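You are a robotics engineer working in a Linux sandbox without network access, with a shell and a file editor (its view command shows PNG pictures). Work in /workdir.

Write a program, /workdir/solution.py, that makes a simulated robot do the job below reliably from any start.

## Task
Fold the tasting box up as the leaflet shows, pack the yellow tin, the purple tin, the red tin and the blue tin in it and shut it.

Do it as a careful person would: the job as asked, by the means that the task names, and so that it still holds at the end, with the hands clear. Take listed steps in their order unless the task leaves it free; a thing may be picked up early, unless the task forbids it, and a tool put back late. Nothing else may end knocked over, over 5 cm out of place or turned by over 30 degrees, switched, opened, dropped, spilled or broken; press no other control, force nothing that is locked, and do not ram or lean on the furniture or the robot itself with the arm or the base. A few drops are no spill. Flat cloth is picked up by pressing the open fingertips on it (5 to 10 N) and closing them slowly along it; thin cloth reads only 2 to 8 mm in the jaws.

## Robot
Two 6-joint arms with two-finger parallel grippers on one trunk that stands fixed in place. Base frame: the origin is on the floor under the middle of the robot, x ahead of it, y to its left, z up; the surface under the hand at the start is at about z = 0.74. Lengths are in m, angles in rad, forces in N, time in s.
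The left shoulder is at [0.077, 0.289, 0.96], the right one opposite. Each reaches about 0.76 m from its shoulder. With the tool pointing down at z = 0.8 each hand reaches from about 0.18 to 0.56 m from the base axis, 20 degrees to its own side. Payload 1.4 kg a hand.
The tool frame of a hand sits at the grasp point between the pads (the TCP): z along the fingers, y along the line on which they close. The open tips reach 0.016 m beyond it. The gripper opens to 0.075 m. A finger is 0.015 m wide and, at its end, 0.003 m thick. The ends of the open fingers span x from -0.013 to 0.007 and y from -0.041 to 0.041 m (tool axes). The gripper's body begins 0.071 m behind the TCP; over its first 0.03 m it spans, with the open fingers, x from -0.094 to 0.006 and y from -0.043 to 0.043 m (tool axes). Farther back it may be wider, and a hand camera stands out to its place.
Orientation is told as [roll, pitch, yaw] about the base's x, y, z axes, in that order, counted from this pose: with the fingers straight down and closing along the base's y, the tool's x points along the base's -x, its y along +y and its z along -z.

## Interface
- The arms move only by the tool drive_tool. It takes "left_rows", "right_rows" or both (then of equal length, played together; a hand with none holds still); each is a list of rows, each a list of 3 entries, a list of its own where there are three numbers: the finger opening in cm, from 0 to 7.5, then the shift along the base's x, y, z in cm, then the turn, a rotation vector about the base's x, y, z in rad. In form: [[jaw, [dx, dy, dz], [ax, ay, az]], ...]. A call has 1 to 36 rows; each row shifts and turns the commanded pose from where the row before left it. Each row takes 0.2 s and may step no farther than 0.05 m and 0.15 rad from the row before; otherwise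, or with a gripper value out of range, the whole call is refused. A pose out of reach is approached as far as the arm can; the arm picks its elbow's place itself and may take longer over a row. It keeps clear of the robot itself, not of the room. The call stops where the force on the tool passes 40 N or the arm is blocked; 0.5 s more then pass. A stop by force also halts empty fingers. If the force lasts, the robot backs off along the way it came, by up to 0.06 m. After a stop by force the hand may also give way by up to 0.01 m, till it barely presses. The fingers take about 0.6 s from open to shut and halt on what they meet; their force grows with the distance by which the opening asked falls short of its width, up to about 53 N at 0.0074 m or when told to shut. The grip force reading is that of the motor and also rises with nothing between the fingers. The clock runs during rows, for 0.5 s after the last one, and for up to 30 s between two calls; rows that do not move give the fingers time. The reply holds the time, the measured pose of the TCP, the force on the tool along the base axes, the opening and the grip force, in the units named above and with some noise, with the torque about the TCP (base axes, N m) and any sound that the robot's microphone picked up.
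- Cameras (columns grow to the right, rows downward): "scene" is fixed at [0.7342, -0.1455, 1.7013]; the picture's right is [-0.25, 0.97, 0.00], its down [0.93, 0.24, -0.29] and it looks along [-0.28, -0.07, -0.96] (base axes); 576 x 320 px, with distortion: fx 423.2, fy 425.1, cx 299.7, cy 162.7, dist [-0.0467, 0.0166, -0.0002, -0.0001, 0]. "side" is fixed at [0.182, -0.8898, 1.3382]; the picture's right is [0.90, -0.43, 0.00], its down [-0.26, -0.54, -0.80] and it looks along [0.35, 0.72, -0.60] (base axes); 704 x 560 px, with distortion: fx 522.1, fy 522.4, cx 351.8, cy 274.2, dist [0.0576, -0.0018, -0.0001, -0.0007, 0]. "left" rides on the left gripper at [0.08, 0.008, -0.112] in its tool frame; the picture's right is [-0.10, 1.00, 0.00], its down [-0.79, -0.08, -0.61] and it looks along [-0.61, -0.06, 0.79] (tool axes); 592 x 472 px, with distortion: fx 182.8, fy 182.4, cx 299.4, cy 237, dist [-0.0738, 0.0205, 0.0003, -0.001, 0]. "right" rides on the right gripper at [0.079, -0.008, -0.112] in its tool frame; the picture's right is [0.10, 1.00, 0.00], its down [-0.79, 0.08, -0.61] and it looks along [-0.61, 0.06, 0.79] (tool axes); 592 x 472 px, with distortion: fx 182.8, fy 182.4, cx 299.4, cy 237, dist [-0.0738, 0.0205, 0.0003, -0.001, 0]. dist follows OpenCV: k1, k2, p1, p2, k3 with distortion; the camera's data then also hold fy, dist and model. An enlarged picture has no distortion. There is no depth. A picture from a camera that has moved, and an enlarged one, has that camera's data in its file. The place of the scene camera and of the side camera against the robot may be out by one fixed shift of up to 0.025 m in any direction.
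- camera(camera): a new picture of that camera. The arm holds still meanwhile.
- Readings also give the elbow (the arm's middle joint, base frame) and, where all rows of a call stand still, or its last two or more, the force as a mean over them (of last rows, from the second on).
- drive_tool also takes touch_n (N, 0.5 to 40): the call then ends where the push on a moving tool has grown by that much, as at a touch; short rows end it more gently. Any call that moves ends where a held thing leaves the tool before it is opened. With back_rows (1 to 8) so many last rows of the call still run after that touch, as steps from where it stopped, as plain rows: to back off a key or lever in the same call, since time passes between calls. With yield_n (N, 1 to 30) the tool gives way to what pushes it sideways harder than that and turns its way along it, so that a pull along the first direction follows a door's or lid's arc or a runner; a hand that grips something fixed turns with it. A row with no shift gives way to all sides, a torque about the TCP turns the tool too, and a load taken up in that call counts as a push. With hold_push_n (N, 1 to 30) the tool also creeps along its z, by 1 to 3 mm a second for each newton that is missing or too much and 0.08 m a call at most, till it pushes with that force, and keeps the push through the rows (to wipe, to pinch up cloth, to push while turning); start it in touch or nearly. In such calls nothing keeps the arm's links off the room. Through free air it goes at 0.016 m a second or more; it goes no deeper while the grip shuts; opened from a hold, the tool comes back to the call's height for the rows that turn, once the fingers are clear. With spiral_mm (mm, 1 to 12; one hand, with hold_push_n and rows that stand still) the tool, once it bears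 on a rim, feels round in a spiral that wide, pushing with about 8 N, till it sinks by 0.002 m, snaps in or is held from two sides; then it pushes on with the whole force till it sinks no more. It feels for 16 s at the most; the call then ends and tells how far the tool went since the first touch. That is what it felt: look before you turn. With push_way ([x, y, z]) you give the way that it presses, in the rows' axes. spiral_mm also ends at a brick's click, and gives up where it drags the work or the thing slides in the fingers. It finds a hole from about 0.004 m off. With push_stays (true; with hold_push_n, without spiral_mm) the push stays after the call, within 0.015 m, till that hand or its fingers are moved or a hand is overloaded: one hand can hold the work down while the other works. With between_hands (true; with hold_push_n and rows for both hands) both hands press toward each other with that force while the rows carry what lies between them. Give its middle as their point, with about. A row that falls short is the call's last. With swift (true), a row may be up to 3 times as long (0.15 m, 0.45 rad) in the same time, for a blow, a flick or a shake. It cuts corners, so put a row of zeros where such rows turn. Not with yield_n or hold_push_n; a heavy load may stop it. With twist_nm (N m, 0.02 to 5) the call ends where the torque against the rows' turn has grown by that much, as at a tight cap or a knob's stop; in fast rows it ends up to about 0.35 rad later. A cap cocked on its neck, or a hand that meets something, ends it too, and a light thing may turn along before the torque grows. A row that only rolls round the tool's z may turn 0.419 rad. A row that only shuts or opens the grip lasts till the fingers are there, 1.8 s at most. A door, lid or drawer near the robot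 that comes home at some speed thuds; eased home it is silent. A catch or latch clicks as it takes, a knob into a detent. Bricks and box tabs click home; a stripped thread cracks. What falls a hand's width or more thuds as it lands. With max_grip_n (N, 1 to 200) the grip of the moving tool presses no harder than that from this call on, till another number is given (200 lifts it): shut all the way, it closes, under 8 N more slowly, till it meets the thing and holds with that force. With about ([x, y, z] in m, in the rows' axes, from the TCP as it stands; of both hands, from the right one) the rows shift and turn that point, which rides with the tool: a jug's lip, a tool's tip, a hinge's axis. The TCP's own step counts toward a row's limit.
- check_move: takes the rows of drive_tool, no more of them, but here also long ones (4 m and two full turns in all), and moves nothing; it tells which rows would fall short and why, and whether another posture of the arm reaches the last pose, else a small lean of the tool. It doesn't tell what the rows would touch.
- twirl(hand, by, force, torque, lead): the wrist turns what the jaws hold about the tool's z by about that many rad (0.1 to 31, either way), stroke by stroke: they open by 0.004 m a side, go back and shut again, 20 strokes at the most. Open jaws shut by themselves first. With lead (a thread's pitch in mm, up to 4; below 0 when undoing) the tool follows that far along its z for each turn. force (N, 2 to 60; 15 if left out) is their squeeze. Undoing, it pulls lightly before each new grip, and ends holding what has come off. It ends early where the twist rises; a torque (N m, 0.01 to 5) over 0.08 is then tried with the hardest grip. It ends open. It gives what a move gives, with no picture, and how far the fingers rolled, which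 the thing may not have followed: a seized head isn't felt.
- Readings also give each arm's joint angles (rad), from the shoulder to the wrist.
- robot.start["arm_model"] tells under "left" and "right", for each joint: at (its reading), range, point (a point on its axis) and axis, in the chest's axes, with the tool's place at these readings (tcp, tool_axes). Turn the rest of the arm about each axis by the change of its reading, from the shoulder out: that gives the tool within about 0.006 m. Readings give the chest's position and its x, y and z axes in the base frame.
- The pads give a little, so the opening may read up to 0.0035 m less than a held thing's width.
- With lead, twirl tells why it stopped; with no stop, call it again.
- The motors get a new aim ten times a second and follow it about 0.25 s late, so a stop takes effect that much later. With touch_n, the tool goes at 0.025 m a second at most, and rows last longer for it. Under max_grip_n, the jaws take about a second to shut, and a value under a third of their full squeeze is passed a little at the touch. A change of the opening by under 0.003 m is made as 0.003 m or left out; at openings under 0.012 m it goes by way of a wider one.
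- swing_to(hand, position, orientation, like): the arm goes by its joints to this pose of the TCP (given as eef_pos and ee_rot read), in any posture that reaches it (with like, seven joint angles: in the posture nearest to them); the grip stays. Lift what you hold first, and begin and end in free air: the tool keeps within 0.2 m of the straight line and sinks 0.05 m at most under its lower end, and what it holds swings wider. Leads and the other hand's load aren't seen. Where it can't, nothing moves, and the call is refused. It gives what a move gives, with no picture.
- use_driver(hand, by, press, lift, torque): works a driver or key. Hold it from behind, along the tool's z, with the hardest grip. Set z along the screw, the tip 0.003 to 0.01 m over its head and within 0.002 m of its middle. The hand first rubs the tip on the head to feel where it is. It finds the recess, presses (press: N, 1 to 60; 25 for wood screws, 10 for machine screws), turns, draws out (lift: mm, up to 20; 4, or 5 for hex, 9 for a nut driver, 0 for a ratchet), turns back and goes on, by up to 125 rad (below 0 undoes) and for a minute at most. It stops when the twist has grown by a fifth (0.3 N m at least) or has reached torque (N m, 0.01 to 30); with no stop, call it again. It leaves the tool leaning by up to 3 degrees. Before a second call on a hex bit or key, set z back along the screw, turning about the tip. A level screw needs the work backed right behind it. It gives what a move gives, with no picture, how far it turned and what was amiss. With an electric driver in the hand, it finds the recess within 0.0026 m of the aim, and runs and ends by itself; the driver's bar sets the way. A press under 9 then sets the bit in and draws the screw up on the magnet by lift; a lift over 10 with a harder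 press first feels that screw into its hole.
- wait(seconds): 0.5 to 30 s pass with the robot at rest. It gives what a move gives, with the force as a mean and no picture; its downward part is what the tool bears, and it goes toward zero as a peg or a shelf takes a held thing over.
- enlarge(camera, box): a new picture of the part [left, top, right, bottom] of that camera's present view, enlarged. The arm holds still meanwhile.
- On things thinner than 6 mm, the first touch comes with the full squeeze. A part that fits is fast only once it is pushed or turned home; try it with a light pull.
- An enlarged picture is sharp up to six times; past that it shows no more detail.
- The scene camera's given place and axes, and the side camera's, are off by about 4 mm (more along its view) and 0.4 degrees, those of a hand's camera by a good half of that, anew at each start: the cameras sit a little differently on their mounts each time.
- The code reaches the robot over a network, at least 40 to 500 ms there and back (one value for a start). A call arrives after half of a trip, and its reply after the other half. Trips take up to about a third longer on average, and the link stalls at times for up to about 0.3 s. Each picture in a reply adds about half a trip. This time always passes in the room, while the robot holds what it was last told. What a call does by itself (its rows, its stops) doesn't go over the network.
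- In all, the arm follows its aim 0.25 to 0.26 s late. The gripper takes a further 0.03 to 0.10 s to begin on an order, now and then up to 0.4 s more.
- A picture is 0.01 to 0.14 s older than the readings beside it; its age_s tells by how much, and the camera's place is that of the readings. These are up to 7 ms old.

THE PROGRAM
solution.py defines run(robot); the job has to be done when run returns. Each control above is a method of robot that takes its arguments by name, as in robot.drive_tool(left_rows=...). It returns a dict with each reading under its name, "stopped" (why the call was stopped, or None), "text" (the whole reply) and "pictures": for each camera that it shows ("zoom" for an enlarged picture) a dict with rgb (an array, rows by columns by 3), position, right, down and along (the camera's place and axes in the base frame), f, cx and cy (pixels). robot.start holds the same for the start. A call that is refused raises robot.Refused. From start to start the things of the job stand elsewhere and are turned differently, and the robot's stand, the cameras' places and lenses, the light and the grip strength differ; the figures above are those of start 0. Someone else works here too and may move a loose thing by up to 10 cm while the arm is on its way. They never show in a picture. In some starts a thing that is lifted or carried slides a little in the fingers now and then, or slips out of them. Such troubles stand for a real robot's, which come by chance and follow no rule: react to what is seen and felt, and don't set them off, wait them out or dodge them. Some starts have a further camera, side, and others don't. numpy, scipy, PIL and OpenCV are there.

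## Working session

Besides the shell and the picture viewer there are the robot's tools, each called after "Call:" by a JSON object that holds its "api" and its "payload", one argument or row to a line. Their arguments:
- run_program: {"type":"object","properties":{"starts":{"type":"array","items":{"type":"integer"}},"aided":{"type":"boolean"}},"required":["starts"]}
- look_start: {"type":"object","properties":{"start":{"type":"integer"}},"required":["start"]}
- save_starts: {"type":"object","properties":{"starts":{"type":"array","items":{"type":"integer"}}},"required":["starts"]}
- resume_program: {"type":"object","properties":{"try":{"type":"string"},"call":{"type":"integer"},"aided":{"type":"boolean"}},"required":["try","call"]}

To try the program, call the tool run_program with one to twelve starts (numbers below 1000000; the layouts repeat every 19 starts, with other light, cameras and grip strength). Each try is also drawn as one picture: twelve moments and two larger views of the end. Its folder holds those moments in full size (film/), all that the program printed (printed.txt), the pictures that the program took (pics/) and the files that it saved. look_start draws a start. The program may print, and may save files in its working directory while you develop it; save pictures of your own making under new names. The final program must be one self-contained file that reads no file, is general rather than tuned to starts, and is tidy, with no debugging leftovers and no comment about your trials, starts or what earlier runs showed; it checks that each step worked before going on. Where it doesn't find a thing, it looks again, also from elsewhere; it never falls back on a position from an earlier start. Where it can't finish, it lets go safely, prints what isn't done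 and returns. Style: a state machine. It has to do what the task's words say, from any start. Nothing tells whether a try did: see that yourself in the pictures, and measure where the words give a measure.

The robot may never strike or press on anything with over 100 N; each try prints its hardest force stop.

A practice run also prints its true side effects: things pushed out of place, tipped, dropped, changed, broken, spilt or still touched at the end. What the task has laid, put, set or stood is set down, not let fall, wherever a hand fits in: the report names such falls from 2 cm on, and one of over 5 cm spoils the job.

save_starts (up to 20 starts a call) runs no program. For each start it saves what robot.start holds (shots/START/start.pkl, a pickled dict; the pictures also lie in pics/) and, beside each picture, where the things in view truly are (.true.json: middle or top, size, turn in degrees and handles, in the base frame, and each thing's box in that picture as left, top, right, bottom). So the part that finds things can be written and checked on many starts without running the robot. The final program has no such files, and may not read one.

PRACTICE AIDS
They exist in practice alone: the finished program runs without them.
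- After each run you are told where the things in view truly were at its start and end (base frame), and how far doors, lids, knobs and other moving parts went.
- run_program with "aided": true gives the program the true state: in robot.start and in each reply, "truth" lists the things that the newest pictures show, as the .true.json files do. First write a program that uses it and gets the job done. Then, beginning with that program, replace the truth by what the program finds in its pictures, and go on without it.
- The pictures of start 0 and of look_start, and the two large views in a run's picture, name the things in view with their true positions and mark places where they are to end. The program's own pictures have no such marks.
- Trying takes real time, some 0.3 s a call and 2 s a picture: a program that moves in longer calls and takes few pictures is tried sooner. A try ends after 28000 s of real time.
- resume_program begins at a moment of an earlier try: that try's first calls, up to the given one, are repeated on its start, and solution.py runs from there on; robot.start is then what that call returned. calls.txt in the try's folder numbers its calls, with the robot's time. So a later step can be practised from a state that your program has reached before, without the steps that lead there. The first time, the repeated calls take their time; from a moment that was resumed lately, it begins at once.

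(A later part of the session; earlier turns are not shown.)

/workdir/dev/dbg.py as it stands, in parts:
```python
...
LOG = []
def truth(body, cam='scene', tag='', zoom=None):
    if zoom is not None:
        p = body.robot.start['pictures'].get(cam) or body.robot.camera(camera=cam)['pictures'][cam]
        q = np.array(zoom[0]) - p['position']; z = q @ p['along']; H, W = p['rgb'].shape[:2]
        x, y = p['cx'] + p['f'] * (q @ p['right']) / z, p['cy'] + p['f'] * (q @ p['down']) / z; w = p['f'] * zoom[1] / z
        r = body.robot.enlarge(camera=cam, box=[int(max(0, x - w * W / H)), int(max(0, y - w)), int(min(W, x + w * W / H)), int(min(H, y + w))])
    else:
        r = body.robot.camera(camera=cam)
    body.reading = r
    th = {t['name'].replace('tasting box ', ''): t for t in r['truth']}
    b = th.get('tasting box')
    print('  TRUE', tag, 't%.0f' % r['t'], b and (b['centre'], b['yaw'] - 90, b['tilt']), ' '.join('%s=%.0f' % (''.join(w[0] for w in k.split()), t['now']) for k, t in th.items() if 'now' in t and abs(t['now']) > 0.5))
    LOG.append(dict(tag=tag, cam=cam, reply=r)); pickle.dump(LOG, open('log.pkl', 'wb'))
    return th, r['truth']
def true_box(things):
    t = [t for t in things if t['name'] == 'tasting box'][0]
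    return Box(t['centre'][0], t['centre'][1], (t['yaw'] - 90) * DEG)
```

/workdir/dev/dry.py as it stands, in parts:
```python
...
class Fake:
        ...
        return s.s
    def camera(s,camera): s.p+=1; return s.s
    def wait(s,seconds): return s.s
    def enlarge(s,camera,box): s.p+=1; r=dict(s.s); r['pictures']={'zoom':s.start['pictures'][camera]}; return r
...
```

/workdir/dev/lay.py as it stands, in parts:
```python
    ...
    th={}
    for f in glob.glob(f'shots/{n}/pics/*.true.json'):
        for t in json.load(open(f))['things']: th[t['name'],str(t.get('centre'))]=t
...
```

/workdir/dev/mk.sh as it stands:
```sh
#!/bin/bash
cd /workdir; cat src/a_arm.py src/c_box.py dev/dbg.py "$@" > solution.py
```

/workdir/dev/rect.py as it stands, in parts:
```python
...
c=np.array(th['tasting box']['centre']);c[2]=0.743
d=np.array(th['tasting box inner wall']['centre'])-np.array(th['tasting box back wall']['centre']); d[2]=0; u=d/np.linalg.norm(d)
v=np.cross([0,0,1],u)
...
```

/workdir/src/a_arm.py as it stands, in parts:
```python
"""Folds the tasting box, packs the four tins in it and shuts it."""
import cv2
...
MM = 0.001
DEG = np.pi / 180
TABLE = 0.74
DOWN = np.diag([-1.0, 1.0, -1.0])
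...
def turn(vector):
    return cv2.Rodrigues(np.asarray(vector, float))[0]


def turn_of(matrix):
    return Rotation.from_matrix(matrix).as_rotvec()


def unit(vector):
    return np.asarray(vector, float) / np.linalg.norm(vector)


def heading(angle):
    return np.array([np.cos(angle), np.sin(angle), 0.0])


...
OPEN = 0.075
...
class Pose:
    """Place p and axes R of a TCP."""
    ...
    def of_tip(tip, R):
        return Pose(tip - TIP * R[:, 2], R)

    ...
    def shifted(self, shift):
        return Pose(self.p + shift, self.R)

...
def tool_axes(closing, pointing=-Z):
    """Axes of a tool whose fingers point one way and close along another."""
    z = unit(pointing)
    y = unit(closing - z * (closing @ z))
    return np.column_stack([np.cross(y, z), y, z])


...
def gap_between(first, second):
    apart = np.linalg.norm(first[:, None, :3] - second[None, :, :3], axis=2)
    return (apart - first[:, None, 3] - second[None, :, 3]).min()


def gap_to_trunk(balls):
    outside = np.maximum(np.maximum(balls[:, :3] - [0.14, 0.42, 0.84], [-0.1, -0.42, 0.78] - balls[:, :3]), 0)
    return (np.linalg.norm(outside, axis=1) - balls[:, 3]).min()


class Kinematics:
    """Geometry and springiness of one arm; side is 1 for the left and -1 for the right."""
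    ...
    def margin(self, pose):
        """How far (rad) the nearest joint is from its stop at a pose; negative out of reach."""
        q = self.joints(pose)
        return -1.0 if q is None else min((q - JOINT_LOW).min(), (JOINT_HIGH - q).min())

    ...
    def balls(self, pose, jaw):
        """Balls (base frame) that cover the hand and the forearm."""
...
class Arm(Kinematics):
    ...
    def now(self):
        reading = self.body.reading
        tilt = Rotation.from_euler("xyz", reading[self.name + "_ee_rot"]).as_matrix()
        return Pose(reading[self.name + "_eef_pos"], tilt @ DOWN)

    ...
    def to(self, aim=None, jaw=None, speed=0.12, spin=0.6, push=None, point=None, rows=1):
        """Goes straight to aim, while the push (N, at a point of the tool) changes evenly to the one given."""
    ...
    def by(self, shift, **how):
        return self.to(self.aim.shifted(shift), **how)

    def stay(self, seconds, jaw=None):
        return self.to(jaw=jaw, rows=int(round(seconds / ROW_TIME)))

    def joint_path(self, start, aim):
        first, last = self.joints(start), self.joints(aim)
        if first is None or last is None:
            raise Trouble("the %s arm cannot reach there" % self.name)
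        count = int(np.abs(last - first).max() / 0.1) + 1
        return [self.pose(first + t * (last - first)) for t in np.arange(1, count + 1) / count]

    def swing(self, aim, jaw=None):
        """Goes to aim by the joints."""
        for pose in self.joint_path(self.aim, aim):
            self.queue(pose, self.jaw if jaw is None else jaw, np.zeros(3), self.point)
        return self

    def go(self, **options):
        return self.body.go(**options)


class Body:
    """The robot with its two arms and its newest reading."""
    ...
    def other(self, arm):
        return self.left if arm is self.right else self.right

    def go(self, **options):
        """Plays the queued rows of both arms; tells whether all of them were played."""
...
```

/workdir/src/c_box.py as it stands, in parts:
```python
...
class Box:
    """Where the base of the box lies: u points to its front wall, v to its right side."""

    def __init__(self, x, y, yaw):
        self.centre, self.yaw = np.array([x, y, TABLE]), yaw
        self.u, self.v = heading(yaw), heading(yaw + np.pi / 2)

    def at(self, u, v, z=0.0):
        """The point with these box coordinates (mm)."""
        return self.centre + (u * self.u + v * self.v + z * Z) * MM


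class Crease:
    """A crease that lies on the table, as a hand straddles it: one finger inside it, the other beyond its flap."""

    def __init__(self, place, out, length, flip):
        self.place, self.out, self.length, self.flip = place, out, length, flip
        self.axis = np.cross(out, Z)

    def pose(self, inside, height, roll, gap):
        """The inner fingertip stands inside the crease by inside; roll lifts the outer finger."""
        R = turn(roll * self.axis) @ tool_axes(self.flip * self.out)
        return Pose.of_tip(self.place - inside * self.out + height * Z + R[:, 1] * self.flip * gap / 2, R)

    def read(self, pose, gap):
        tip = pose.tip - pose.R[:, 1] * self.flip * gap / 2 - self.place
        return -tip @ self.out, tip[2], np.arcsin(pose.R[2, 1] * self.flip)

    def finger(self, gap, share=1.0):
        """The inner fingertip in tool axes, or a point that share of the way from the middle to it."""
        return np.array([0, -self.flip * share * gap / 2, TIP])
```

View /workdir/dev/m.png

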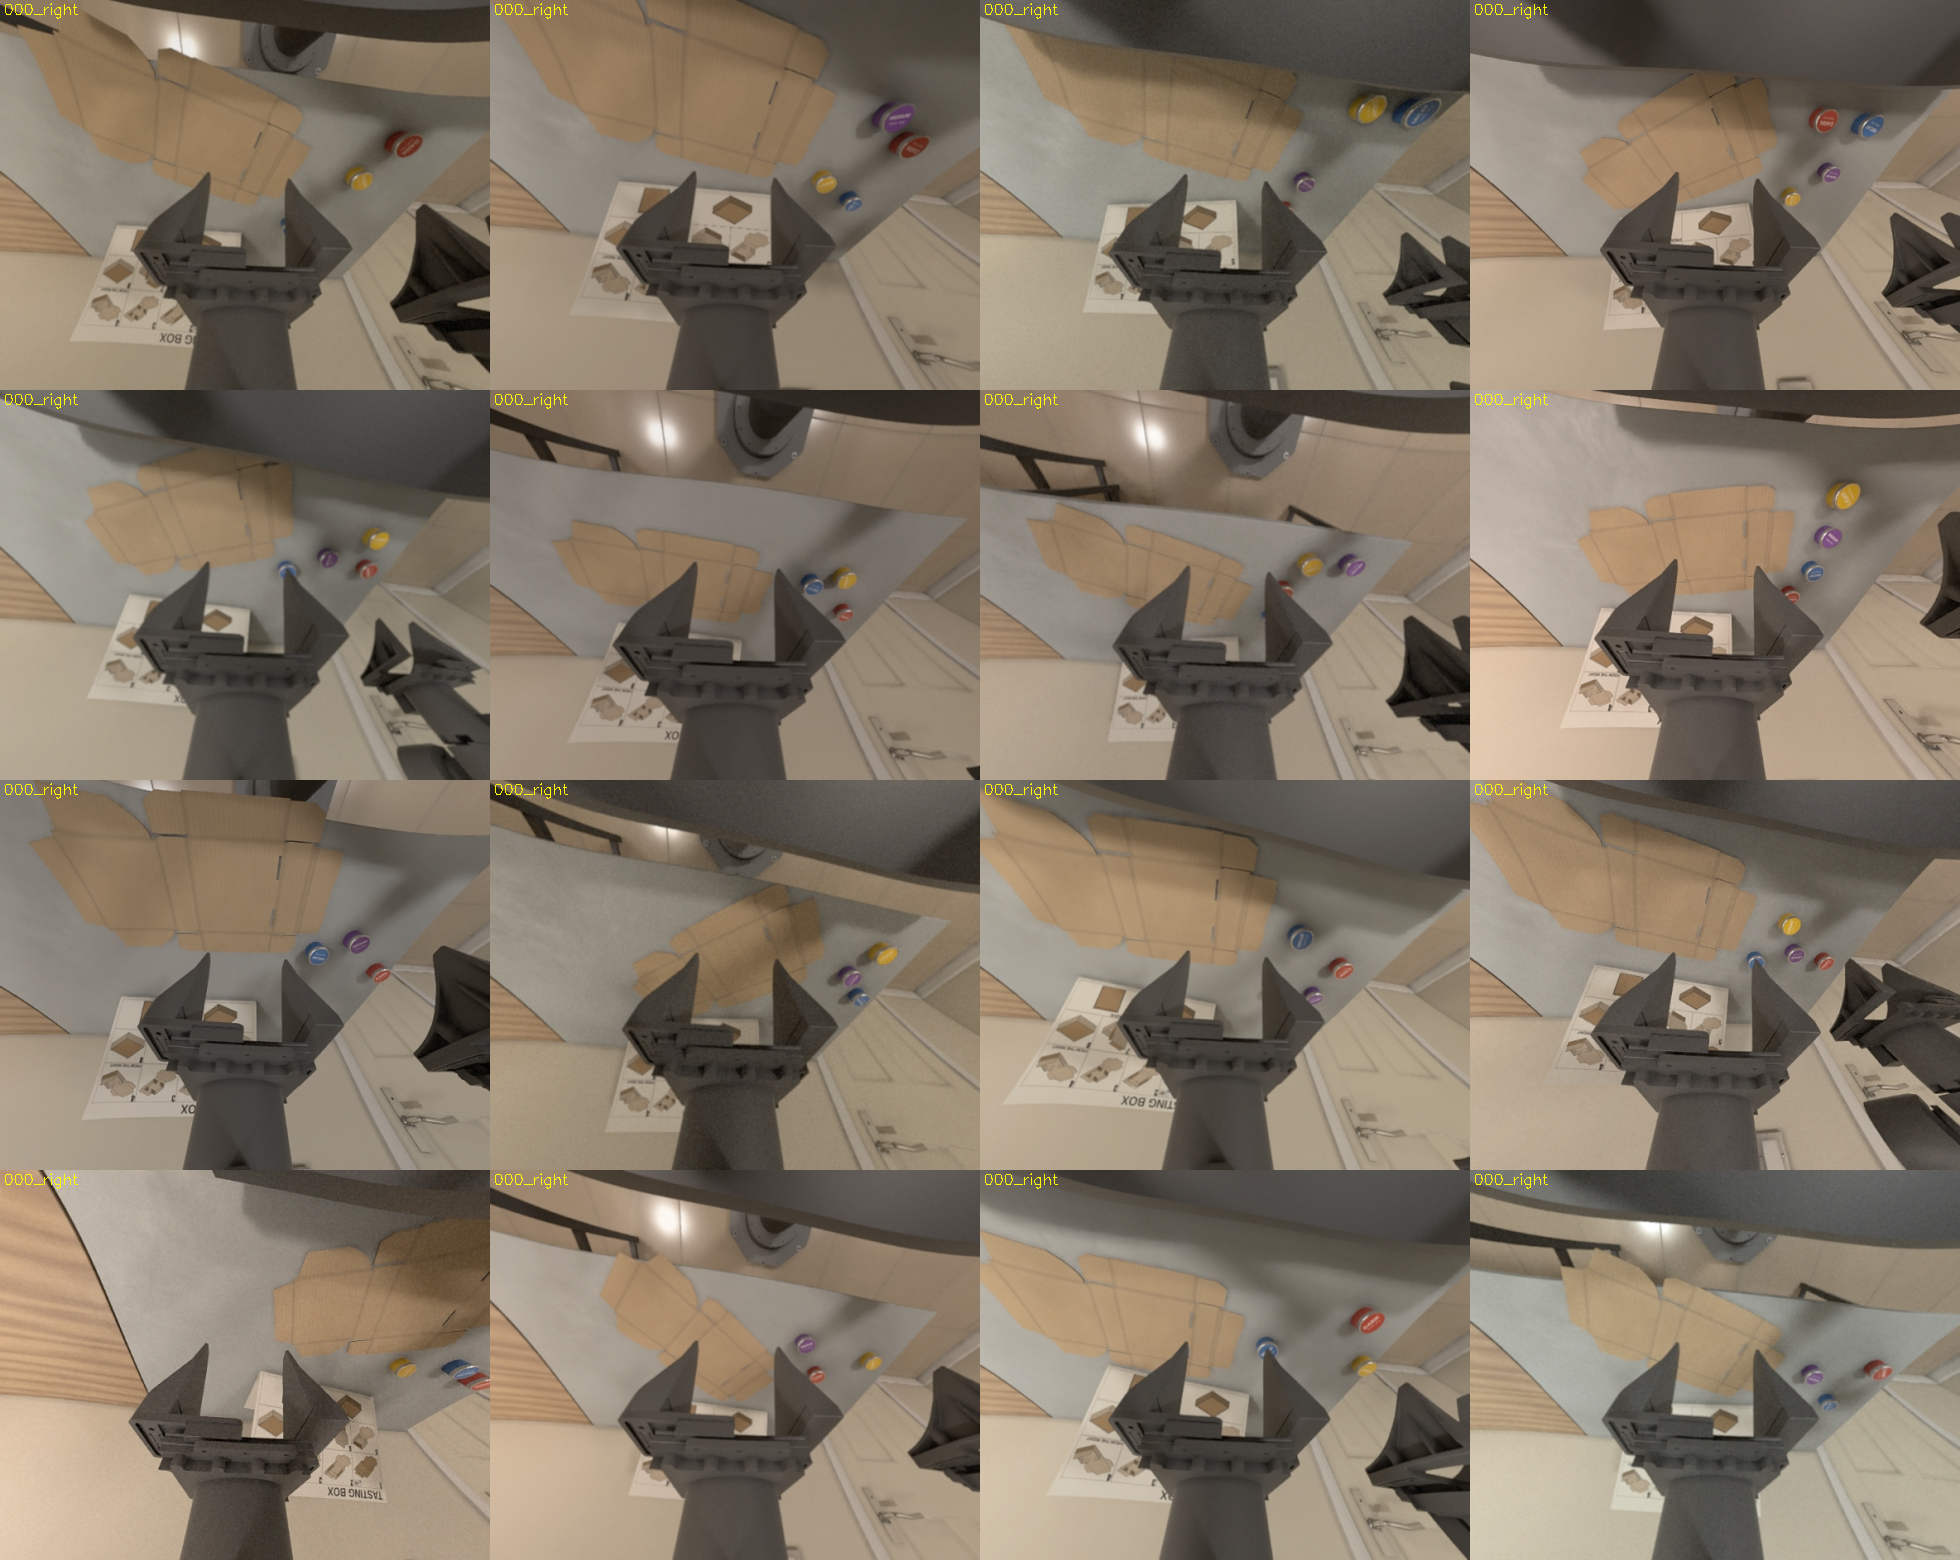

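```bash
cd /workdir; cat > src/b_model.py <<'E'


# ---------------------------------------------------------------- the box

CARD = 3 * MM


def mirrored(half):
    return half + [(u, -v) for u, v in reversed(half)]


def blank_panels():
    """name: (parent, a point of its crease, the way it points when flat, outline), in mm on the flat blank."""
    panels = {
        "base": (None, (0, 0), (1, 0), mirrored([(81.5, 81.5), (-81.5, 81.5)])),
        "front wall": ("base", (81.5, 0), (1, 0), mirrored([(131.5, 83), (81.5, 83)])),
        "wall top": ("front wall", (131.5, 0), (1, 0), mirrored([(138.5, 78.5), (131.5, 78.5)])),
        "inner wall": ("wall top", (138.5, 0), (1, 0), mirrored([(186.5, 75.7), (138.5, 78.5)])),
        "back wall": ("base", (-81.5, 0), (-1, 0), mirrored([(-81.5, 83), (-131.5, 83)])),
        "lid": ("back wall", (-131.5, 0), (-1, 0), mirrored([(-131.5, 77.5), (-284.5, 77.5)])),
        "tuck": ("lid", (-284.5, 0), (-1, 0), mirrored([(-284.5, 72), (-327.3, 61)])),
    }
    for hand, s in (("right ", 1), ("left ", -1)):
        for name, parent, (u, v), (du, dv), outline in [
            ("side", "base", (0, 81.5), (0, 1), [(78.2, 81.5), (78.2, 131.5), (-78.3, 131.5), (-78.3, 81.5)]),
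            ("front ear", hand + "side", (78.2, 106), (1, 0), [(138, 84.3), (138, 119), (118.5, 129.3), (78.2, 129.3), (78.2, 84.3)]),
            ("back ear", hand + "side", (-78.3, 106), (-1, 0),
             [(-78.3, 84.3), (-78.3, 129.5), (-115, 129.5), (-135.5, 119.5), (-135.5, 84.3)]),
            ("wing", "lid", (-222, 77.5), (0, 1), [(-138, 77.5), (-184, 119), (-262.5, 119), (-278, 77.5)]),
            ("tab", "inner wall", (186.5, 44), (1, 0), [(189.3, 26.7), (189.3, 61.7), (186.5, 61.7), (186.5, 26.7)]),
        ]:
            panels[hand + name] = (parent, (u, s * v), (du, s * dv), [(a, s * b) for a, b in outline[::s]])
    return panels


class Panel:
    """A convex piece of the blank, with points along its rim."""

    def __init__(self, name, parent, crease, out, outline):
        self.name, self.parent = name, parent
        self.crease, self.out = np.array([*crease, 1.5]) * MM, np.array([*out, 0.0])
        self.corners = np.c_[outline, np.full(len(outline), 1.5)] * MM
        edges = np.roll(self.corners, -1, axis=0) - self.corners
        lengths = np.linalg.norm(edges, axis=1)
        self.normals = np.cross(edges / lengths[:, None], Z)
        self.limits = np.sum(self.normals * self.corners, axis=1)
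        counts = (lengths / (5 * MM)).astype(int)
        self.rim = np.vstack([c + np.outer((np.arange(n) + 0.5) / max(n, 1), e) for c, e, n in zip(self.corners, edges, counts)])
        self.rim_normals = np.repeat(self.normals, counts, axis=0)


PANELS = [Panel(name, *data) for name, data in blank_panels().items()]
PANEL = {panel.name: panel for panel in PANELS}


class Box:
    """Where the box lies and how it is folded; u points to its front wall, v to its right side."""

    def __init__(self, x, y, yaw, folds=None):
        self.centre, self.yaw = np.array([x, y, TABLE]), yaw
        self.u, self.v = heading(yaw), heading(yaw + np.pi / 2)
        self.folds = {panel.name: 0.0 for panel in PANELS} | (folds or {})

    def at(self, u, v, z=0.0):
        """The point with these box coordinates (mm)."""
        return self.centre + (u * self.u + v * self.v + z * Z) * MM

    def place(self, x, y, yaw):
        return Box(x, y, yaw, self.folds)

    def folded(self, folds):
        return Box(*self.centre[:2], self.yaw, self.folds | folds)

    def frames(self):
        """For each panel (R, t) that takes points of the flat blank to the base frame."""
        frames = {None: (np.column_stack([self.u, self.v, Z]), self.centre)}
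        for panel in PANELS:
            R, t = frames[panel.parent]
            fold = turn(self.folds[panel.name] * np.cross(panel.out, Z))
            frames[panel.name] = (R @ fold, t + R @ (panel.crease - fold @ panel.crease))
        return frames

    def point(self, name, u, v, z=1.5):
        """Where a point of a panel (mm on the flat blank) is now."""
        R, t = self.frames()[name]
        return R @ np.array([u, v, z]) * MM + t

    def hit(self, eye, points):
        """How far along the way from eye to each of the points (1 is at the point) the card is met first."""
        first, frames = np.full(len(points), np.inf), self.frames()
        for panel in PANELS:
            R, t = frames[panel.name]
            start, ways = (eye - t) @ R, (points - eye) @ R
            share = (1.5 * MM - start[2]) / np.where(np.abs(ways[:, 2]) < 1e-9, 1e-9, ways[:, 2])
            inside = ((start + share[:, None] * ways) @ panel.normals.T < panel.limits + 0.8 * MM).all(axis=1)
            first = np.where(inside & (share > 0), np.minimum(first, share), first)
        return first
E
cat > src/d_see.py <<'E'


# ---------------------------------------------------------------- seeing

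def sample(image, pixels):
    pixels = np.asarray(pixels, np.float32)
    flat = pixels.reshape(len(pixels), -1, 2)
    values = cv2.remap(image, flat[..., 0], flat[..., 1], cv2.INTER_LINEAR, borderMode=cv2.BORDER_REPLICATE)
    return values.reshape(pixels.shape[:-1] + image.shape[2:])


class View:
    """A picture with its camera."""

    def __init__(self, picture):
        self.rgb = cv2.GaussianBlur(picture["rgb"].astype(np.float32), (0, 0), 0.7)
        self.eye = np.array(picture["position"], float)
        axes = np.column_stack([picture["right"], picture["down"], picture["along"]])
        self.axes = Rotation.from_matrix(axes).as_matrix()
        self.focal = np.array([picture["f"], picture.get("fy", picture["f"])])
        self.middle = np.array([picture["cx"], picture["cy"]])
        self.lens = np.array(picture.get("dist", np.zeros(5)), float)
        self.size = np.array(self.rgb.shape[1::-1])
        self.blocked = np.zeros(self.rgb.shape[:2], np.uint8)
        self.light = np.log(self.rgb.mean(axis=2) + 8)
        self.balance(1.0)

    def balance(self, grey):
        """grey is the table's ratio of red to blue; what is redder than that is warm."""
        red, blue = self.rgb[..., 0], self.rgb[..., 2] * grey
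        self.warm = red - blue
        self.warmth = self.warm / (red + blue + 16)

    def project(self, points, eye=None, axes=None):
        local = (points - (self.eye if eye is None else eye)) @ (self.axes if axes is None else axes)
        flat = local[..., :2] / np.maximum(local[..., 2:], 0.25 * np.linalg.norm(local, axis=-1, keepdims=True))
        x, y = flat[..., 0], flat[..., 1]
        k1, k2, p1, p2 = self.lens[:4]
        r2 = x * x + y * y
        scale = 1 + k1 * r2 + k2 * r2 * r2
        bent = np.stack([x * scale + 2 * p1 * x * y + p2 * (r2 + 2 * x * x), y * scale + p1 * (r2 + 2 * y * y) + 2 * p2 * x * y], -1)
        return bent * self.focal + self.middle

    def block(self, balls, spare=2.0):
        """Marks the pixels that these balls hide."""
        for ball in balls:
            local = (ball[:3] - self.eye) @ self.axes
            far = np.linalg.norm(local)
            if far < ball[3] + 0.02 or local[2] < 0.1 * far:
                continue
            a = unit(np.cross(ball[:3] - self.eye, self.axes[:, 0] + 0.37 * self.axes[:, 1]))
            b = unit(np.cross(ball[:3] - self.eye, a))
            angles = np.arange(12) * np.pi / 6
            ring = ball[:3] + (ball[3] + spare * MM) * (np.outer(np.cos(angles), a) + np.outer(np.sin(angles), b))
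            cv2.fillConvexPoly(self.blocked, np.round(self.project(ring)).astype(np.int32), 1)

    def shows(self, pixels, border=4):
        inside = ((pixels > border) & (pixels < self.size - 1 - border)).all(axis=-1)
        return inside & (sample(self.blocked, pixels) == 0)


class Rims:
    """The points of the card's rims that a view should show, and the way out of the card at each."""

    def __init__(self, view, box, names=None):
        frames, parts = box.frames(), []
        for index, panel in enumerate(PANELS):
            if names is None or panel.name in names:
                R, t = frames[panel.name]
                look = (view.eye - t) @ R - panel.rim
                face = -np.sign(np.sum(look * panel.rim_normals, axis=1)) * np.sign(look[:, 2])
                flat = panel.rim + np.outer(face * CARD / 2, Z)
                points = flat @ R.T + t
                beyond = np.cross(np.cross(Z, panel.rim_normals), look)
                beyond *= np.sign(np.sum(beyond * (panel.rim_normals + np.outer(face, Z)), axis=1))[:, None]
                beyond = beyond / np.linalg.norm(beyond, axis=1, keepdims=True) @ R.T
                parts.append((np.full(len(flat), index), flat, points, np.cross(Z, panel.rim_normals) @ R.T, beyond))
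        panel, flat, points, along, beyond = (np.concatenate(part) for part in zip(*parts))
        pixels = view.project(points)
        tangent = view.project(points + MM * along) - pixels
        scale = np.linalg.norm(tangent, axis=1)
        normal = tangent[:, ::-1] * [1, -1] / (scale[:, None] + 1e-9)
        normal *= np.sign(np.sum(normal * (view.project(points + MM * beyond) - pixels), axis=1))[:, None]
        far = np.linalg.norm(points - view.eye, axis=1)
        probe = np.maximum(2.5 * MM, 2 * far / view.focal[0])[:, None]
        own, behind = np.split(box.hit(view.eye, np.vstack([points, points + probe * beyond])), 2)
        keep = view.shows(pixels) & (own > 1 - 6 * MM / far) & (behind > 1 + 9 * MM / far)
        self.panel, self.flat, self.pixels, self.normal = panel[keep], flat[keep], pixels[keep], normal[keep]
        self.outline = np.isinf(behind[keep])
        self.weight = np.minimum(1.0, scale[keep] * 5 / 3)

    def points(self, box):
        frames, points = box.frames(), np.zeros_like(self.flat)
        for index in np.unique(self.panel):
            R, t = frames[PANELS[index].name]
            points[self.panel == index] = self.flat[self.panel == index] @ R.T + t
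        return points

    def contrast(self, view, reach):
        """How much like a rim (about 1 for a clear one) the picture is at each step of a pixel across each point."""
        steps = np.arange(-reach - 1, reach + 2)
        across = self.pixels[:, None] + steps[:, None] * self.normal[:, None]
        pixels = across[:, :, None] + np.array([-1.5, 0, 1.5])[:, None] * (self.normal[:, ::-1] * [1, -1])[:, None, None]
        warm, light = sample(view.warm, pixels).mean(axis=2), sample(view.light, pixels).mean(axis=2)
        cooler = (warm[:, :-2] - warm[:, 2:]) / (0.25 * np.exp(light[:, :-2]))
        shade = np.abs(light[:, :-2] - light[:, 2:]) / 0.12
        return np.where(self.outline[:, None], cooler, shade) * view.shows(across[:, 1:-1])

    def search(self, view, reach):
        """The offset (pixels) of the rim found across each point, and how far to trust it."""
        contrast = self.contrast(view, reach + 1)
        left, mid, right = contrast[:, :-2], contrast[:, 1:-1], contrast[:, 2:]
        steps = np.arange(-reach, reach + 1)
        merit = np.minimum(mid, 0.8) * (mid >= left) * (mid >= right) * (np.minimum(left, right) != 0) * np.exp(-0.5 * (steps / reach) ** 2)
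        row, best = np.arange(len(merit)), merit.argmax(axis=1)
        left, mid, right = left[row, best], mid[row, best], right[row, best]
        offset = steps[best] + np.clip(0.5 * (right - left) / np.maximum(2 * mid - left - right, 1e-6), -0.5, 0.5)
        trust = np.clip((mid - 0.15) / 0.35, 0, 1) * (merit[row, best] > 0) * np.where(self.outline, 1.0, 0.4)
        return offset, trust * self.weight


def fit_box(view, box, slack, folds, reaches=(10, 6, 3, 2)):
    """Moves the camera, the box and some of its folds until the rims lie on those in the picture.

    slack holds how far the camera's place and axes and the box's place and yaw may be off, folds the same for creases.
    Changes the view's camera; gives the box, the share of the rims found and how exact each fold is.
    """
    names = list(folds)
    spread = np.r_[[slack[0]] * 3, [slack[1]] * 3, [slack[2]] * 2, slack[3], [folds[name] for name in names]]
    eye, axes, start = view.eye, view.axes, box

    def state(x):
        x = x * spread
        moved = Box(*(start.centre[:2] + x[6:8]), start.yaw + x[8], start.folds)
        return eye + x[:3], turn(x[3:6]) @ axes, moved.folded({n: start.folds[n] + d for n, d in zip(names, x[9:])})

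    def across(x):
        new_eye, new_axes, moved = state(x)
        return np.sum((view.project(rims.points(moved), new_eye, new_axes) - rims.pixels) * rims.normal, axis=1)

    x = np.zeros(len(spread))
    for reach in reaches:
        rims = Rims(view, box)
        if len(rims.panel) < 20:
            return start, 0.0, {}
        offset, trust = rims.search(view, reach)
        slope = np.column_stack([across(x + 1e-3 * step) for step in np.eye(len(x))]) / 1e-3
        step = np.zeros(len(x))
        for width in (reach, reach / 2, reach / 3, reach / 4, reach / 4):
            weight = trust / (1 + ((offset - slope @ step) / width) ** 2) ** 2 / (1.0 + 0.3 * reach) ** 2
            system = slope.T @ (slope * weight[:, None]) + np.eye(len(x))
            step = np.linalg.solve(system, slope.T @ (weight * offset) - x)
        x = x + step
        view.eye, view.axes, box = state(x)
    found = (np.abs(offset - slope @ step) < 1.2) & (trust > 0.1)
    error = np.sqrt(np.diag(np.linalg.inv(system))) * spread
    view.debug = (rims, offset, trust, found, error)
    return box, np.average(found[rims.outline], weights=rims.weight[rims.outline]) if rims.outline.any() else 0.0, dict(zip(names, error[9:]))
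E
cat > dev/vlib.py <<'E'
import sys, json, glob, pickle, time
exec(''.join(open('/workdir/src/'+f).read() for f in('a_arm.py','b_model.py','d_see.py')))
np.set_printoptions(precision=3, suppress=True, linewidth=170)
def things(n):
    th={}
    for f in glob.glob(f'shots/{n}/pics/*.true.json'):
        for t in json.load(open(f))['things']: th[t['name'],str(t.get('centre'))]=t
    return list(th.values())
def exact_box(T):
    th={t['name'].replace('tasting box ','').replace('lid wing','wing'):t for t in T}
    b=th['tasting box']; box=Box(b['centre'][0],b['centre'][1],(b['yaw']-90)*DEG,{k:t['now']*DEG for k,t in th.items() if 'now' in t})
    loc={'right side':(0,106.5),'left side':(0,-106.5),'front wall':(106.5,0),'back wall':(-106.5,0),'lid':(-208,0),'wall top':(135,0)}
    def res(x):
        B=box.place(*x); r=[(B.centre[:2]-b['centre'][:2])/0.0003,[(x[2]-box.yaw)/(0.3*DEG)]]
        r+=[(B.point(k,*p)[:2]-th[k]['centre'][:2])/0.0003 for k,p in loc.items() if k in th]
        return np.concatenate(r)
    return box.place(*least_squares(res,[*box.centre[:2],box.yaw],x_scale=0.01).x)
def draw(view,S=2):
    im=cv2.resize(np.clip(view.rgb,0,255).astype(np.uint8)[:,:,::-1],None,fx=S,fy=S,interpolation=cv2.INTER_CUBIC).copy()
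    bl=cv2.resize(view.blocked,None,fx=S,fy=S,interpolation=cv2.INTER_NEAREST); cs,_=cv2.findContours(bl,cv2.RETR_LIST,cv2.CHAIN_APPROX_NONE); cv2.drawContours(im,cs,-1,(255,120,0),1)
    if hasattr(view,'debug'):
        rims,off,tr,found,_=view.debug
        for p,f,o in zip(rims.pixels,found,rims.outline):
            cv2.circle(im,tuple(np.round(((p+0.5)*S-0.5)*16).astype(int)),16,((0,255,0) if o else (255,255,0)) if f else ((0,0,255) if o else (255,0,255)),-1,cv2.LINE_AA,4)
    return im
def tile(ims,cols,path='dev/m.png',w=None):
    if w: ims=[cv2.resize(i,(w,int(i.shape[0]*w/i.shape[1])),interpolation=cv2.INTER_AREA) for i in ims]
    H=max(i.shape[0] for i in ims); W=max(i.shape[1] for i in ims)
    ims=[np.pad(i,((0,H-i.shape[0]),(0,W-i.shape[1]),(0,0))) for i in ims]; ims+=[ims[0]*0]*(-len(ims)%cols)
    cv2.imwrite(path,np.vstack([np.hstack(ims[i:i+cols]) for i in range(0,len(ims),cols)]))
def readpose(d,h): return Pose(d[h+'_eef_pos'],Rotation.from_euler('xyz',d[h+'_ee_rot']).as_matrix()@DOWN)
KIN={'left':Kinematics(1),'right':Kinematics(-1)}
def table_grey(view,box):
    a=np.linspace(0,2*np.pi,200); P=np.array([box.at(-60+300*np.cos(t),170*np.sin(t)) for t in a]); px=view.project(P); c=sample(view.rgb,px)[view.shows(px)]
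    return np.percentile(c[:,0]/c[:,2],30)
E
cat > dev/v1.py <<'E'
exec(open('dev/vlib.py').read())
ims=[]
for n in range(19):
    d=pickle.load(open(f'shots/{n}/start.pkl','rb')); box=exact_box(things(n))
    for cam in ('right','scene'):
        v=View(d['pictures'][cam])
        for h in KIN: v.block(KIN[h].balls(readpose(d,h),0.075),2 if h==cam else 12)
        g=table_grey(v,box); v.balance(g); e0,a0=v.eye,v.axes; t=time.time()
        b,q,_=fit_box(v,box,(0.02,4*DEG if cam=='right' else 0.4*DEG,1e-5,1e-5),{},(20,14,10,6,3,2))
        p=readpose(d,'right'); dR=v.axes@a0.T
        print(n,cam,'g%.2f q%.2f'%(g,q),'deye',(v.eye-e0)*1000,'dR',turn_of(dR)/DEG,'dtip',(v.eye+dR@(p.tip-e0)-p.tip)*1000 if cam=='right' else '',v.debug[4][:6]*[1e3,1e3,1e3,57,57,57],'%.2fs'%(time.time()-t))
        if cam=='right' and n in(0,2,6,11): ims.append(draw(v)[:640])
tile(ims,2,w=980)
E
python3 dev/v1.py
```

```text
0 right g1.24 q0.85 deye [ 7.42  -0.221  2.901] dR [-3.219  1.998 -0.196] dtip [ 2.951 -7.724 -0.174] [1.93  1.661 1.196 0.208 0.308 0.129] 0.07s
0 scene g1.23 q0.92 deye [11.535 12.821 -4.187] dR [ 0.146 -0.108  0.201] dtip  [5.497 6.142 4.185 0.322 0.342 0.18 ] 0.07s
1 right g1.20 q0.91 deye [-0.666  4.064 -2.003] dR [-1.814 -2.217  3.152] dtip [3.778 4.58  0.917] [2.799 1.849 0.901 0.218 0.443 0.114] 0.07s
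1 scene g1.19 q0.96 deye [12.966  6.328 -7.043] dR [ 0.031 -0.116 -0.087] dtip  [7.16  7.174 4.425 0.354 0.364 0.222] 0.06s
2 right g1.14 q0.69 deye [-5.412  5.552 -5.203] dR [-0.469 -2.64   0.478] dtip [ 0.329  5.211 -1.459] [3.848 4.17  2.156 0.475 0.602 0.183] 0.07s
2 scene g1.28 q0.72 deye [ 9.186  1.287 -0.57 ] dR [ 0.011 -0.063 -0.008] dtip  [6.808 7.152 8.813 0.372 0.374 0.304] 0.06s
3 right g1.23 q0.86 deye [1.436 1.959 1.874] dR [ 1.311  1.375 -2.942] dtip [-1.224  0.878  0.183] [3.385 2.404 1.694 0.296 0.496 0.136] 0.07s
3 scene g1.21 q0.89 deye [13.081  9.399  5.87 ] dR [ 0.123 -0.124 -0.198] dtip  [8.648 8.46  7.042 0.355 0.357 0.249] 0.06s
4 right g1.14 q0.89 deye [ 3.956 -3.363 -0.981] dR [ 0.139  2.017 -0.731] dtip [-0.484 -4.054 -3.734] [2.19  2.101 1.23  0.251 0.365 0.125] 0.06s
4 scene g1.06 q0.95 deye [  3.118  -9.714 -12.169] dR [-0.044 -0.032  0.293] dtip  [6.251 6.319 2.595 0.343 0.353 0.151] 0.06s
5 right g1.12 q0.78 deye [ 4.408 -4.838  2.078] dR [-1.279  0.762  2.635] dtip [ 2.281 -4.085  0.828] [3.432 2.546 1.534 0.292 0.471 0.129] 0.07s
5 scene g1.10 q0.92 deye [14.347  6.648 -1.145] dR [ 0.075 -0.136  0.073] dtip  [8.859 8.96  7.004 0.353 0.355 0.264] 0.06s
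6 right g1.17 q0.90 deye [ 3.015 -1.512 -2.977] dR [-0.014  0.651  0.594] dtip [ 1.459 -0.733 -3.868] [1.686 2.368 1.867 0.239 0.291 0.179] 0.07s
6 scene g1.24 q0.93 deye [-12.595  -1.733 -11.082] dR [-0.05   0.145  0.079] dtip  [7.784 8.319 6.094 0.338 0.352 0.222] 0.06s
7 right g1.07 q0.88 deye [ 1.712  1.085 -0.725] dR [-2.383 -0.37  -1.276] dtip [ 2.658 -6.015 -0.434] [2.029 2.78  1.735 0.301 0.34  0.193] 0.06s
7 scene g1.08 q0.93 deye [9.52  2.848 4.203] dR [ 0.023 -0.047  0.159] dtip  [6.731 6.558 3.813 0.332 0.359 0.167] 0.06s
8 right g1.16 q0.92 deye [-1.681 -2.069 -2.066] dR [-0.031  0.18   0.785] dtip [-2.213 -1.045 -2.321] [1.848 2.345 1.768 0.23  0.277 0.188] 0.07s
8 scene g1.25 q0.95 deye [ 4.931 12.65  -0.905] dR [ 0.093 -0.03   0.178] dtip  [7.975 8.206 5.601 0.338 0.353 0.216] 0.07s
9 right g1.23 q0.91 deye [9.931 0.961 3.523] dR [ 0.53   2.943 -2.328] dtip [ 3.599 -0.999 -0.396] [2.561 2.485 1.406 0.278 0.399 0.125] 0.07s
9 scene g1.42 q0.92 deye [11.92   0.394  2.116] dR [-0.015 -0.071 -0.242] dtip  [6.455 6.725 4.092 0.367 0.373 0.269] 0.07s
10 right g1.11 q0.86 deye [-5.567 -0.967  3.373] dR [ 1.771 -0.931 -0.097] dtip [-3.481  2.835  4.993] [1.89  1.401 0.567 0.168 0.299 0.065] 0.07s
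10 scene g1.14 q0.89 deye [14.703 -1.268 -7.349] dR [-0.022 -0.125  0.017] dtip  [8.298 8.537 4.622 0.347 0.353 0.222] 0.06s
11 right g1.24 q0.88 deye [ 1.512 -8.211  2.327] dR [-0.265  1.246  3.37 ] dtip [-1.931 -4.226  0.583] [2.85  2.747 2.216 0.324 0.468 0.197] 0.06s
11 scene g1.25 q0.95 deye [  6.527 -21.87  -12.247] dR [-0.201 -0.076 -0.039] dtip  [6.567 6.561 4.634 0.363 0.372 0.25 ] 0.06s
12 right g1.28 q0.84 deye [ 4.437 -2.815 -0.332] dR [-2.181  1.345 -0.313] dtip [ 1.444 -8.16  -2.443] [2.061 2.74  1.866 0.308 0.342 0.193] 0.07s
12 scene g1.16 q0.88 deye [-5.161 12.631 -6.872] dR [0.068 0.055 0.146] dtip  [6.718 6.878 4.894 0.368 0.373 0.26 ] 0.06s
13 right g1.18 q0.89 deye [-1.652 -2.238  2.999] dR [-0.947 -1.266  4.601] dtip [0.283 2.21  4.621] [1.801 1.356 1.071 0.169 0.293 0.076] 0.07s
13 scene g1.21 q0.70 deye [-12.593   5.148  -3.475] dR [ 0.025  0.076 -0.037] dtip  [4.873 3.695 5.837 0.317 0.348 0.237] 0.07s
14 right g1.24 q0.87 deye [2.382 4.525 1.994] dR [0.565 0.611 0.247] dtip [0.98  6.129 1.23 ] [2.476 2.327 1.136 0.264 0.373 0.122] 0.07s
14 scene g1.23 q0.95 deye [-4.412 13.773 -0.403] dR [ 0.118  0.037 -0.071] dtip  [8.103 8.716 5.061 0.344 0.35  0.219] 0.06s
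15 right g1.17 q0.92 deye [-3.256  2.874 -6.359] dR [ 2.962 -1.596  1.266] dtip [ 0.006 11.214 -3.478] [2.428 1.872 1.279 0.219 0.336 0.109] 0.07s
15 scene g1.18 q0.94 deye [-9.027 -6.586  9.913] dR [-0.095  0.111 -0.248] dtip  [8.638 8.841 5.458 0.352 0.354 0.227] 0.06s
16 right g1.23 q0.86 deye [-2.662 -3.707 -2.494] dR [-0.618 -1.862  2.02 ] dtip [ 1.274 -2.233  0.068] [3.324 1.398 2.222 0.235 0.5   0.159] 0.06s
16 scene g1.15 q0.70 deye [ 12.16  -13.306   0.672] dR [-0.023 -0.084 -0.355] dtip  [6.357 6.49  2.887 0.345 0.359 0.179] 0.07s
17 right g1.24 q0.91 deye [ 8.988 -6.419  3.709] dR [-0.728  2.086  2.582] dtip [ 3.831 -4.569  0.759] [3.298 2.918 2.682 0.343 0.45  0.207] 0.07s
17 scene g1.17 q0.93 deye [ 10.117 -11.844  -0.712] dR [-0.094 -0.07  -0.068] dtip  [6.671 6.777 3.949 0.365 0.369 0.23 ] 0.06s
18 right g1.14 q0.90 deye [-2.43   3.272 -5.899] dR [-0.901 -2.208  1.15 ] dtip [ 2.293  2.93  -2.857] [1.509 1.547 1.572 0.195 0.249 0.117] 0.07s
18 scene g1.21 q0.94 deye [12.554  3.357 -3.26 ] dR [-0.02  -0.066 -0.138] dtip  [6.361 6.98  3.614 0.346 0.353 0.197] 0.07s
```

View /workdir/dev/m.png

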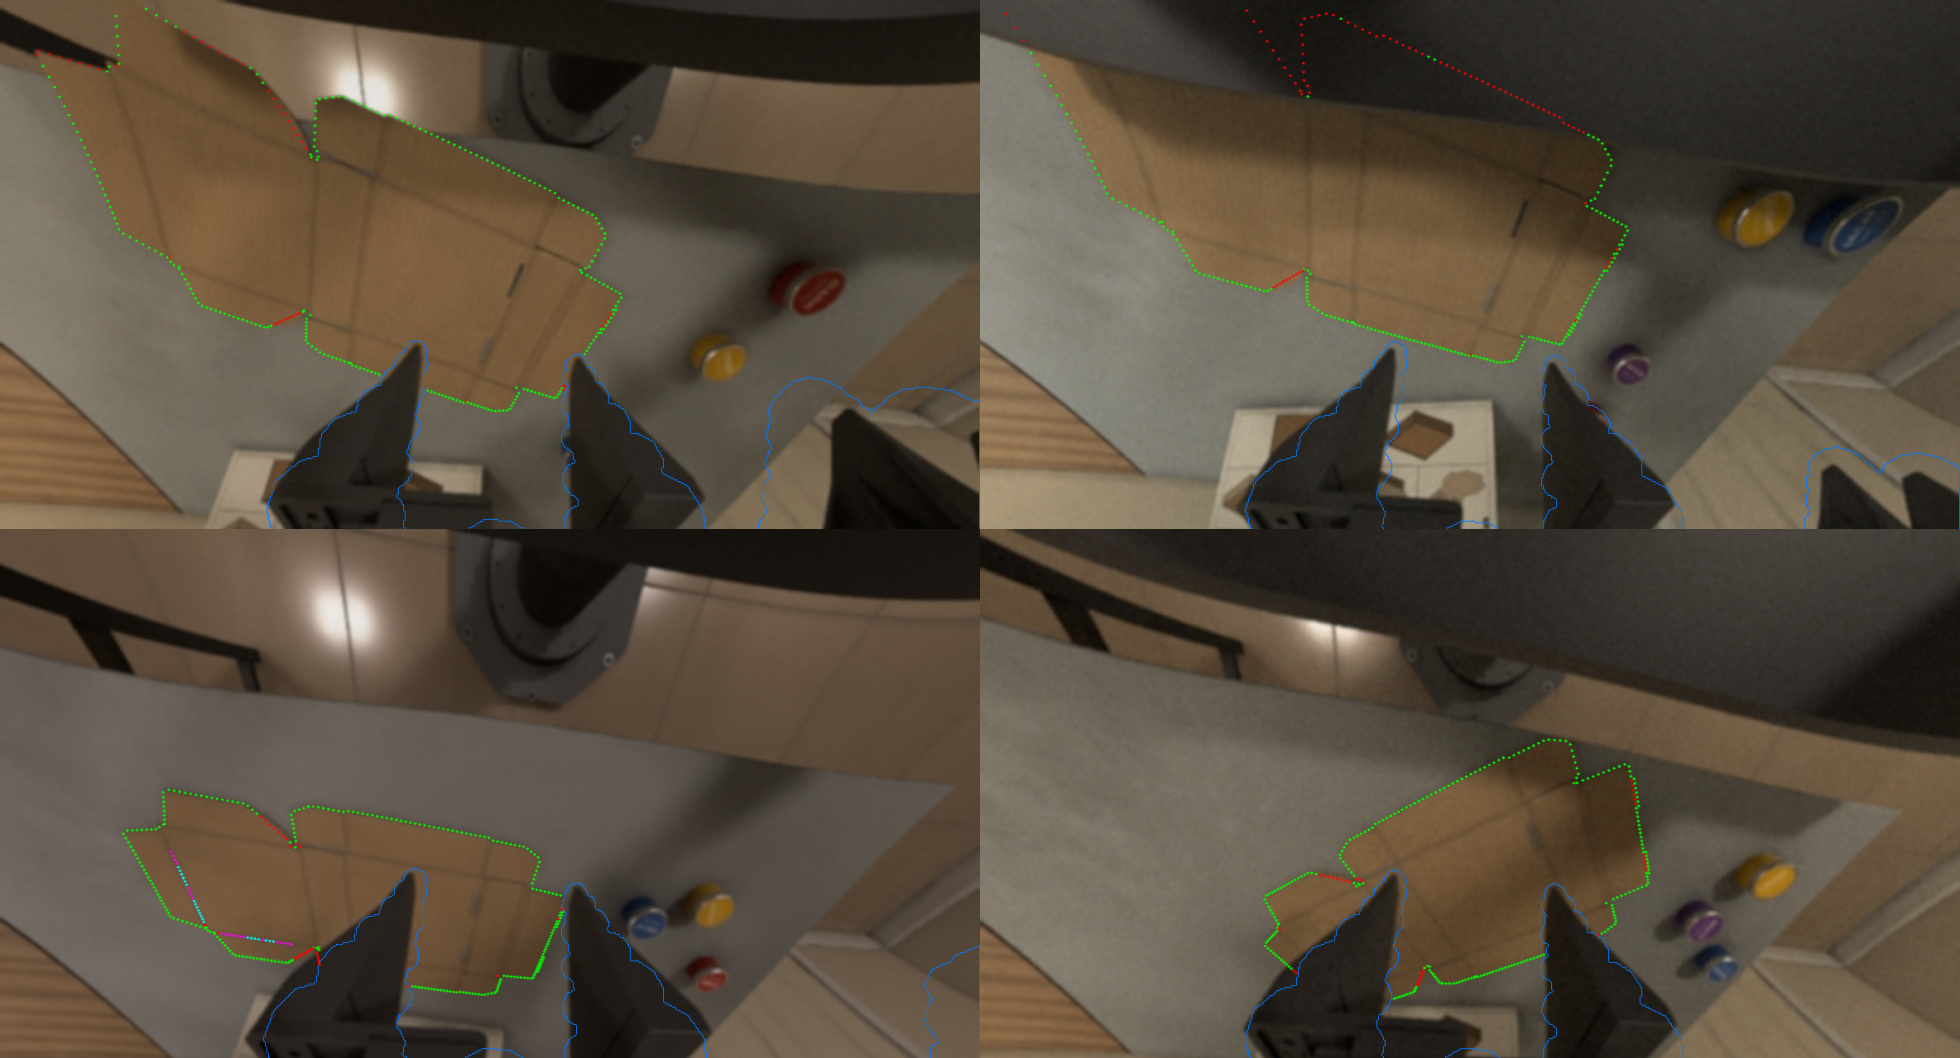

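```bash
cd /workdir; python3 - <<'E'
import re
s=open('dev/dbg.py').read()
s=s.replace("    body.reading = r\n","").replace("'t%.0f' % r['t']","'t%.0f' % body.reading['t']").replace("cam=cam, reply=r)","cam=cam, reply=r, reading={k: v for k, v in body.reading.items() if k != 'pictures'}, push=[a.push for a in body.arms])")
s=s.replace("def truth(body, cam='scene', tag='', zoom=None):","def truth(body, cam='scene', tag='', zoom=None, say=True):").replace("    print('  TRUE'","    if say: print('  TRUE'")
open('dev/dbg.py','w').write(s)
s=open('src/c_box.py').read()
open('src/c_box.py','w').write('\n\n'+s[s.index('class Crease'):])
E
sed -i 's#cat src/a_arm.py src/c_box.py#cat src/a_arm.py src/b_model.py src/c_box.py src/d_see.py#' dev/mk.sh
cat > dev/f2.py <<'E'

def run(robot):
    body = Body(robot); box = true_box(robot.start['truth']); rng = np.random.default_rng(1)
    for arm in (body.right, body.left):
        o = body.other(arm); o.swing(Pose([0.27, 0.33 * o.side, 0.95], DOWN)).go()
        arm.swing(Pose([0.33, 0.1 * arm.side, 0.93], DOWN)).go()
        n = 0
        while n < 11:
            R = turn(np.r_[rng.uniform(-0.6, 0.6, 2), 0]) @ turn(rng.uniform(-1.9, 1.9) * Z) @ DOWN
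            P = Pose.of_tip(box.at(rng.uniform(-120, 100), rng.uniform(-80, 80), rng.uniform(50, 140)), R)
            if arm.margin(P) < 0.1: continue
            if min(min(gap_to_trunk(arm.balls(p, OPEN)) - 0.03, (arm.balls(p, OPEN)[:, 2]).min() - 0.775, 0.53 - arm.balls(p, OPEN)[:, 0].max(), gap_between(arm.balls(p, OPEN), o.balls(o.aim, OPEN)) - 0.03) for p in arm.joint_path(arm.aim, P)) < 0: continue
            arm.swing(P).stay(0.4).go(); truth(body, arm.name, 'free', say=False); n += 1
        if arm is body.right:
            P = Pose.of_tip(box.at(-20, 0, 60), tool_axes(box.v))
            arm.swing(P.shifted(0.05 * Z)).to(P).go(); truth(body, arm.name, 'free', say=False)
            r = robot.enlarge(camera='right', box=[200, 150, 400, 310]); LOG.append(dict(tag='tips', cam='right', reply=r, reading=LOG[-1]['reading'], push=None))
            arm.by(-0.045 * Z).go(); truth(body, arm.name, 'free', say=False)
            arm.by(-0.015 * Z, speed=0.02).to(push=-20 * Z).go(); truth(body, arm.name, 'load', say=False)
            arm.to(push=-20 * Z + 6 * box.v).go(); truth(body, arm.name, 'load', say=False)
            arm.to(push=-20 * Z - 6 * box.u).go(); truth(body, arm.name, 'load', say=False)
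            arm.to(push=0).by(0.08 * Z).go()
    body.left.swing(Pose([0.27, 0.33, 0.95], DOWN)).go(); body.right.swing(Pose([0.2, -0.55, 0.95], turn(-0.9 * Z) @ DOWN)).go()
    truth(body, 'scene', 'flat', say=False)
    for u in (100, -60, -230): truth(body, 'scene', 'flat', zoom=(box.at(u, 0), 0.15), say=False)
E
dev/mk.sh dev/f2.py; sed -i 's/def camera(s,camera): s.p+=1; return s.s/def camera(s,camera): s.p+=1; return s.s/' dev/dry.py; python3 dev/dry.py 7; python3 dev/dry.py 14
```

```text
dry: calls 34 pics 32 t 86

dry: calls 34 pics 32 t 95
```

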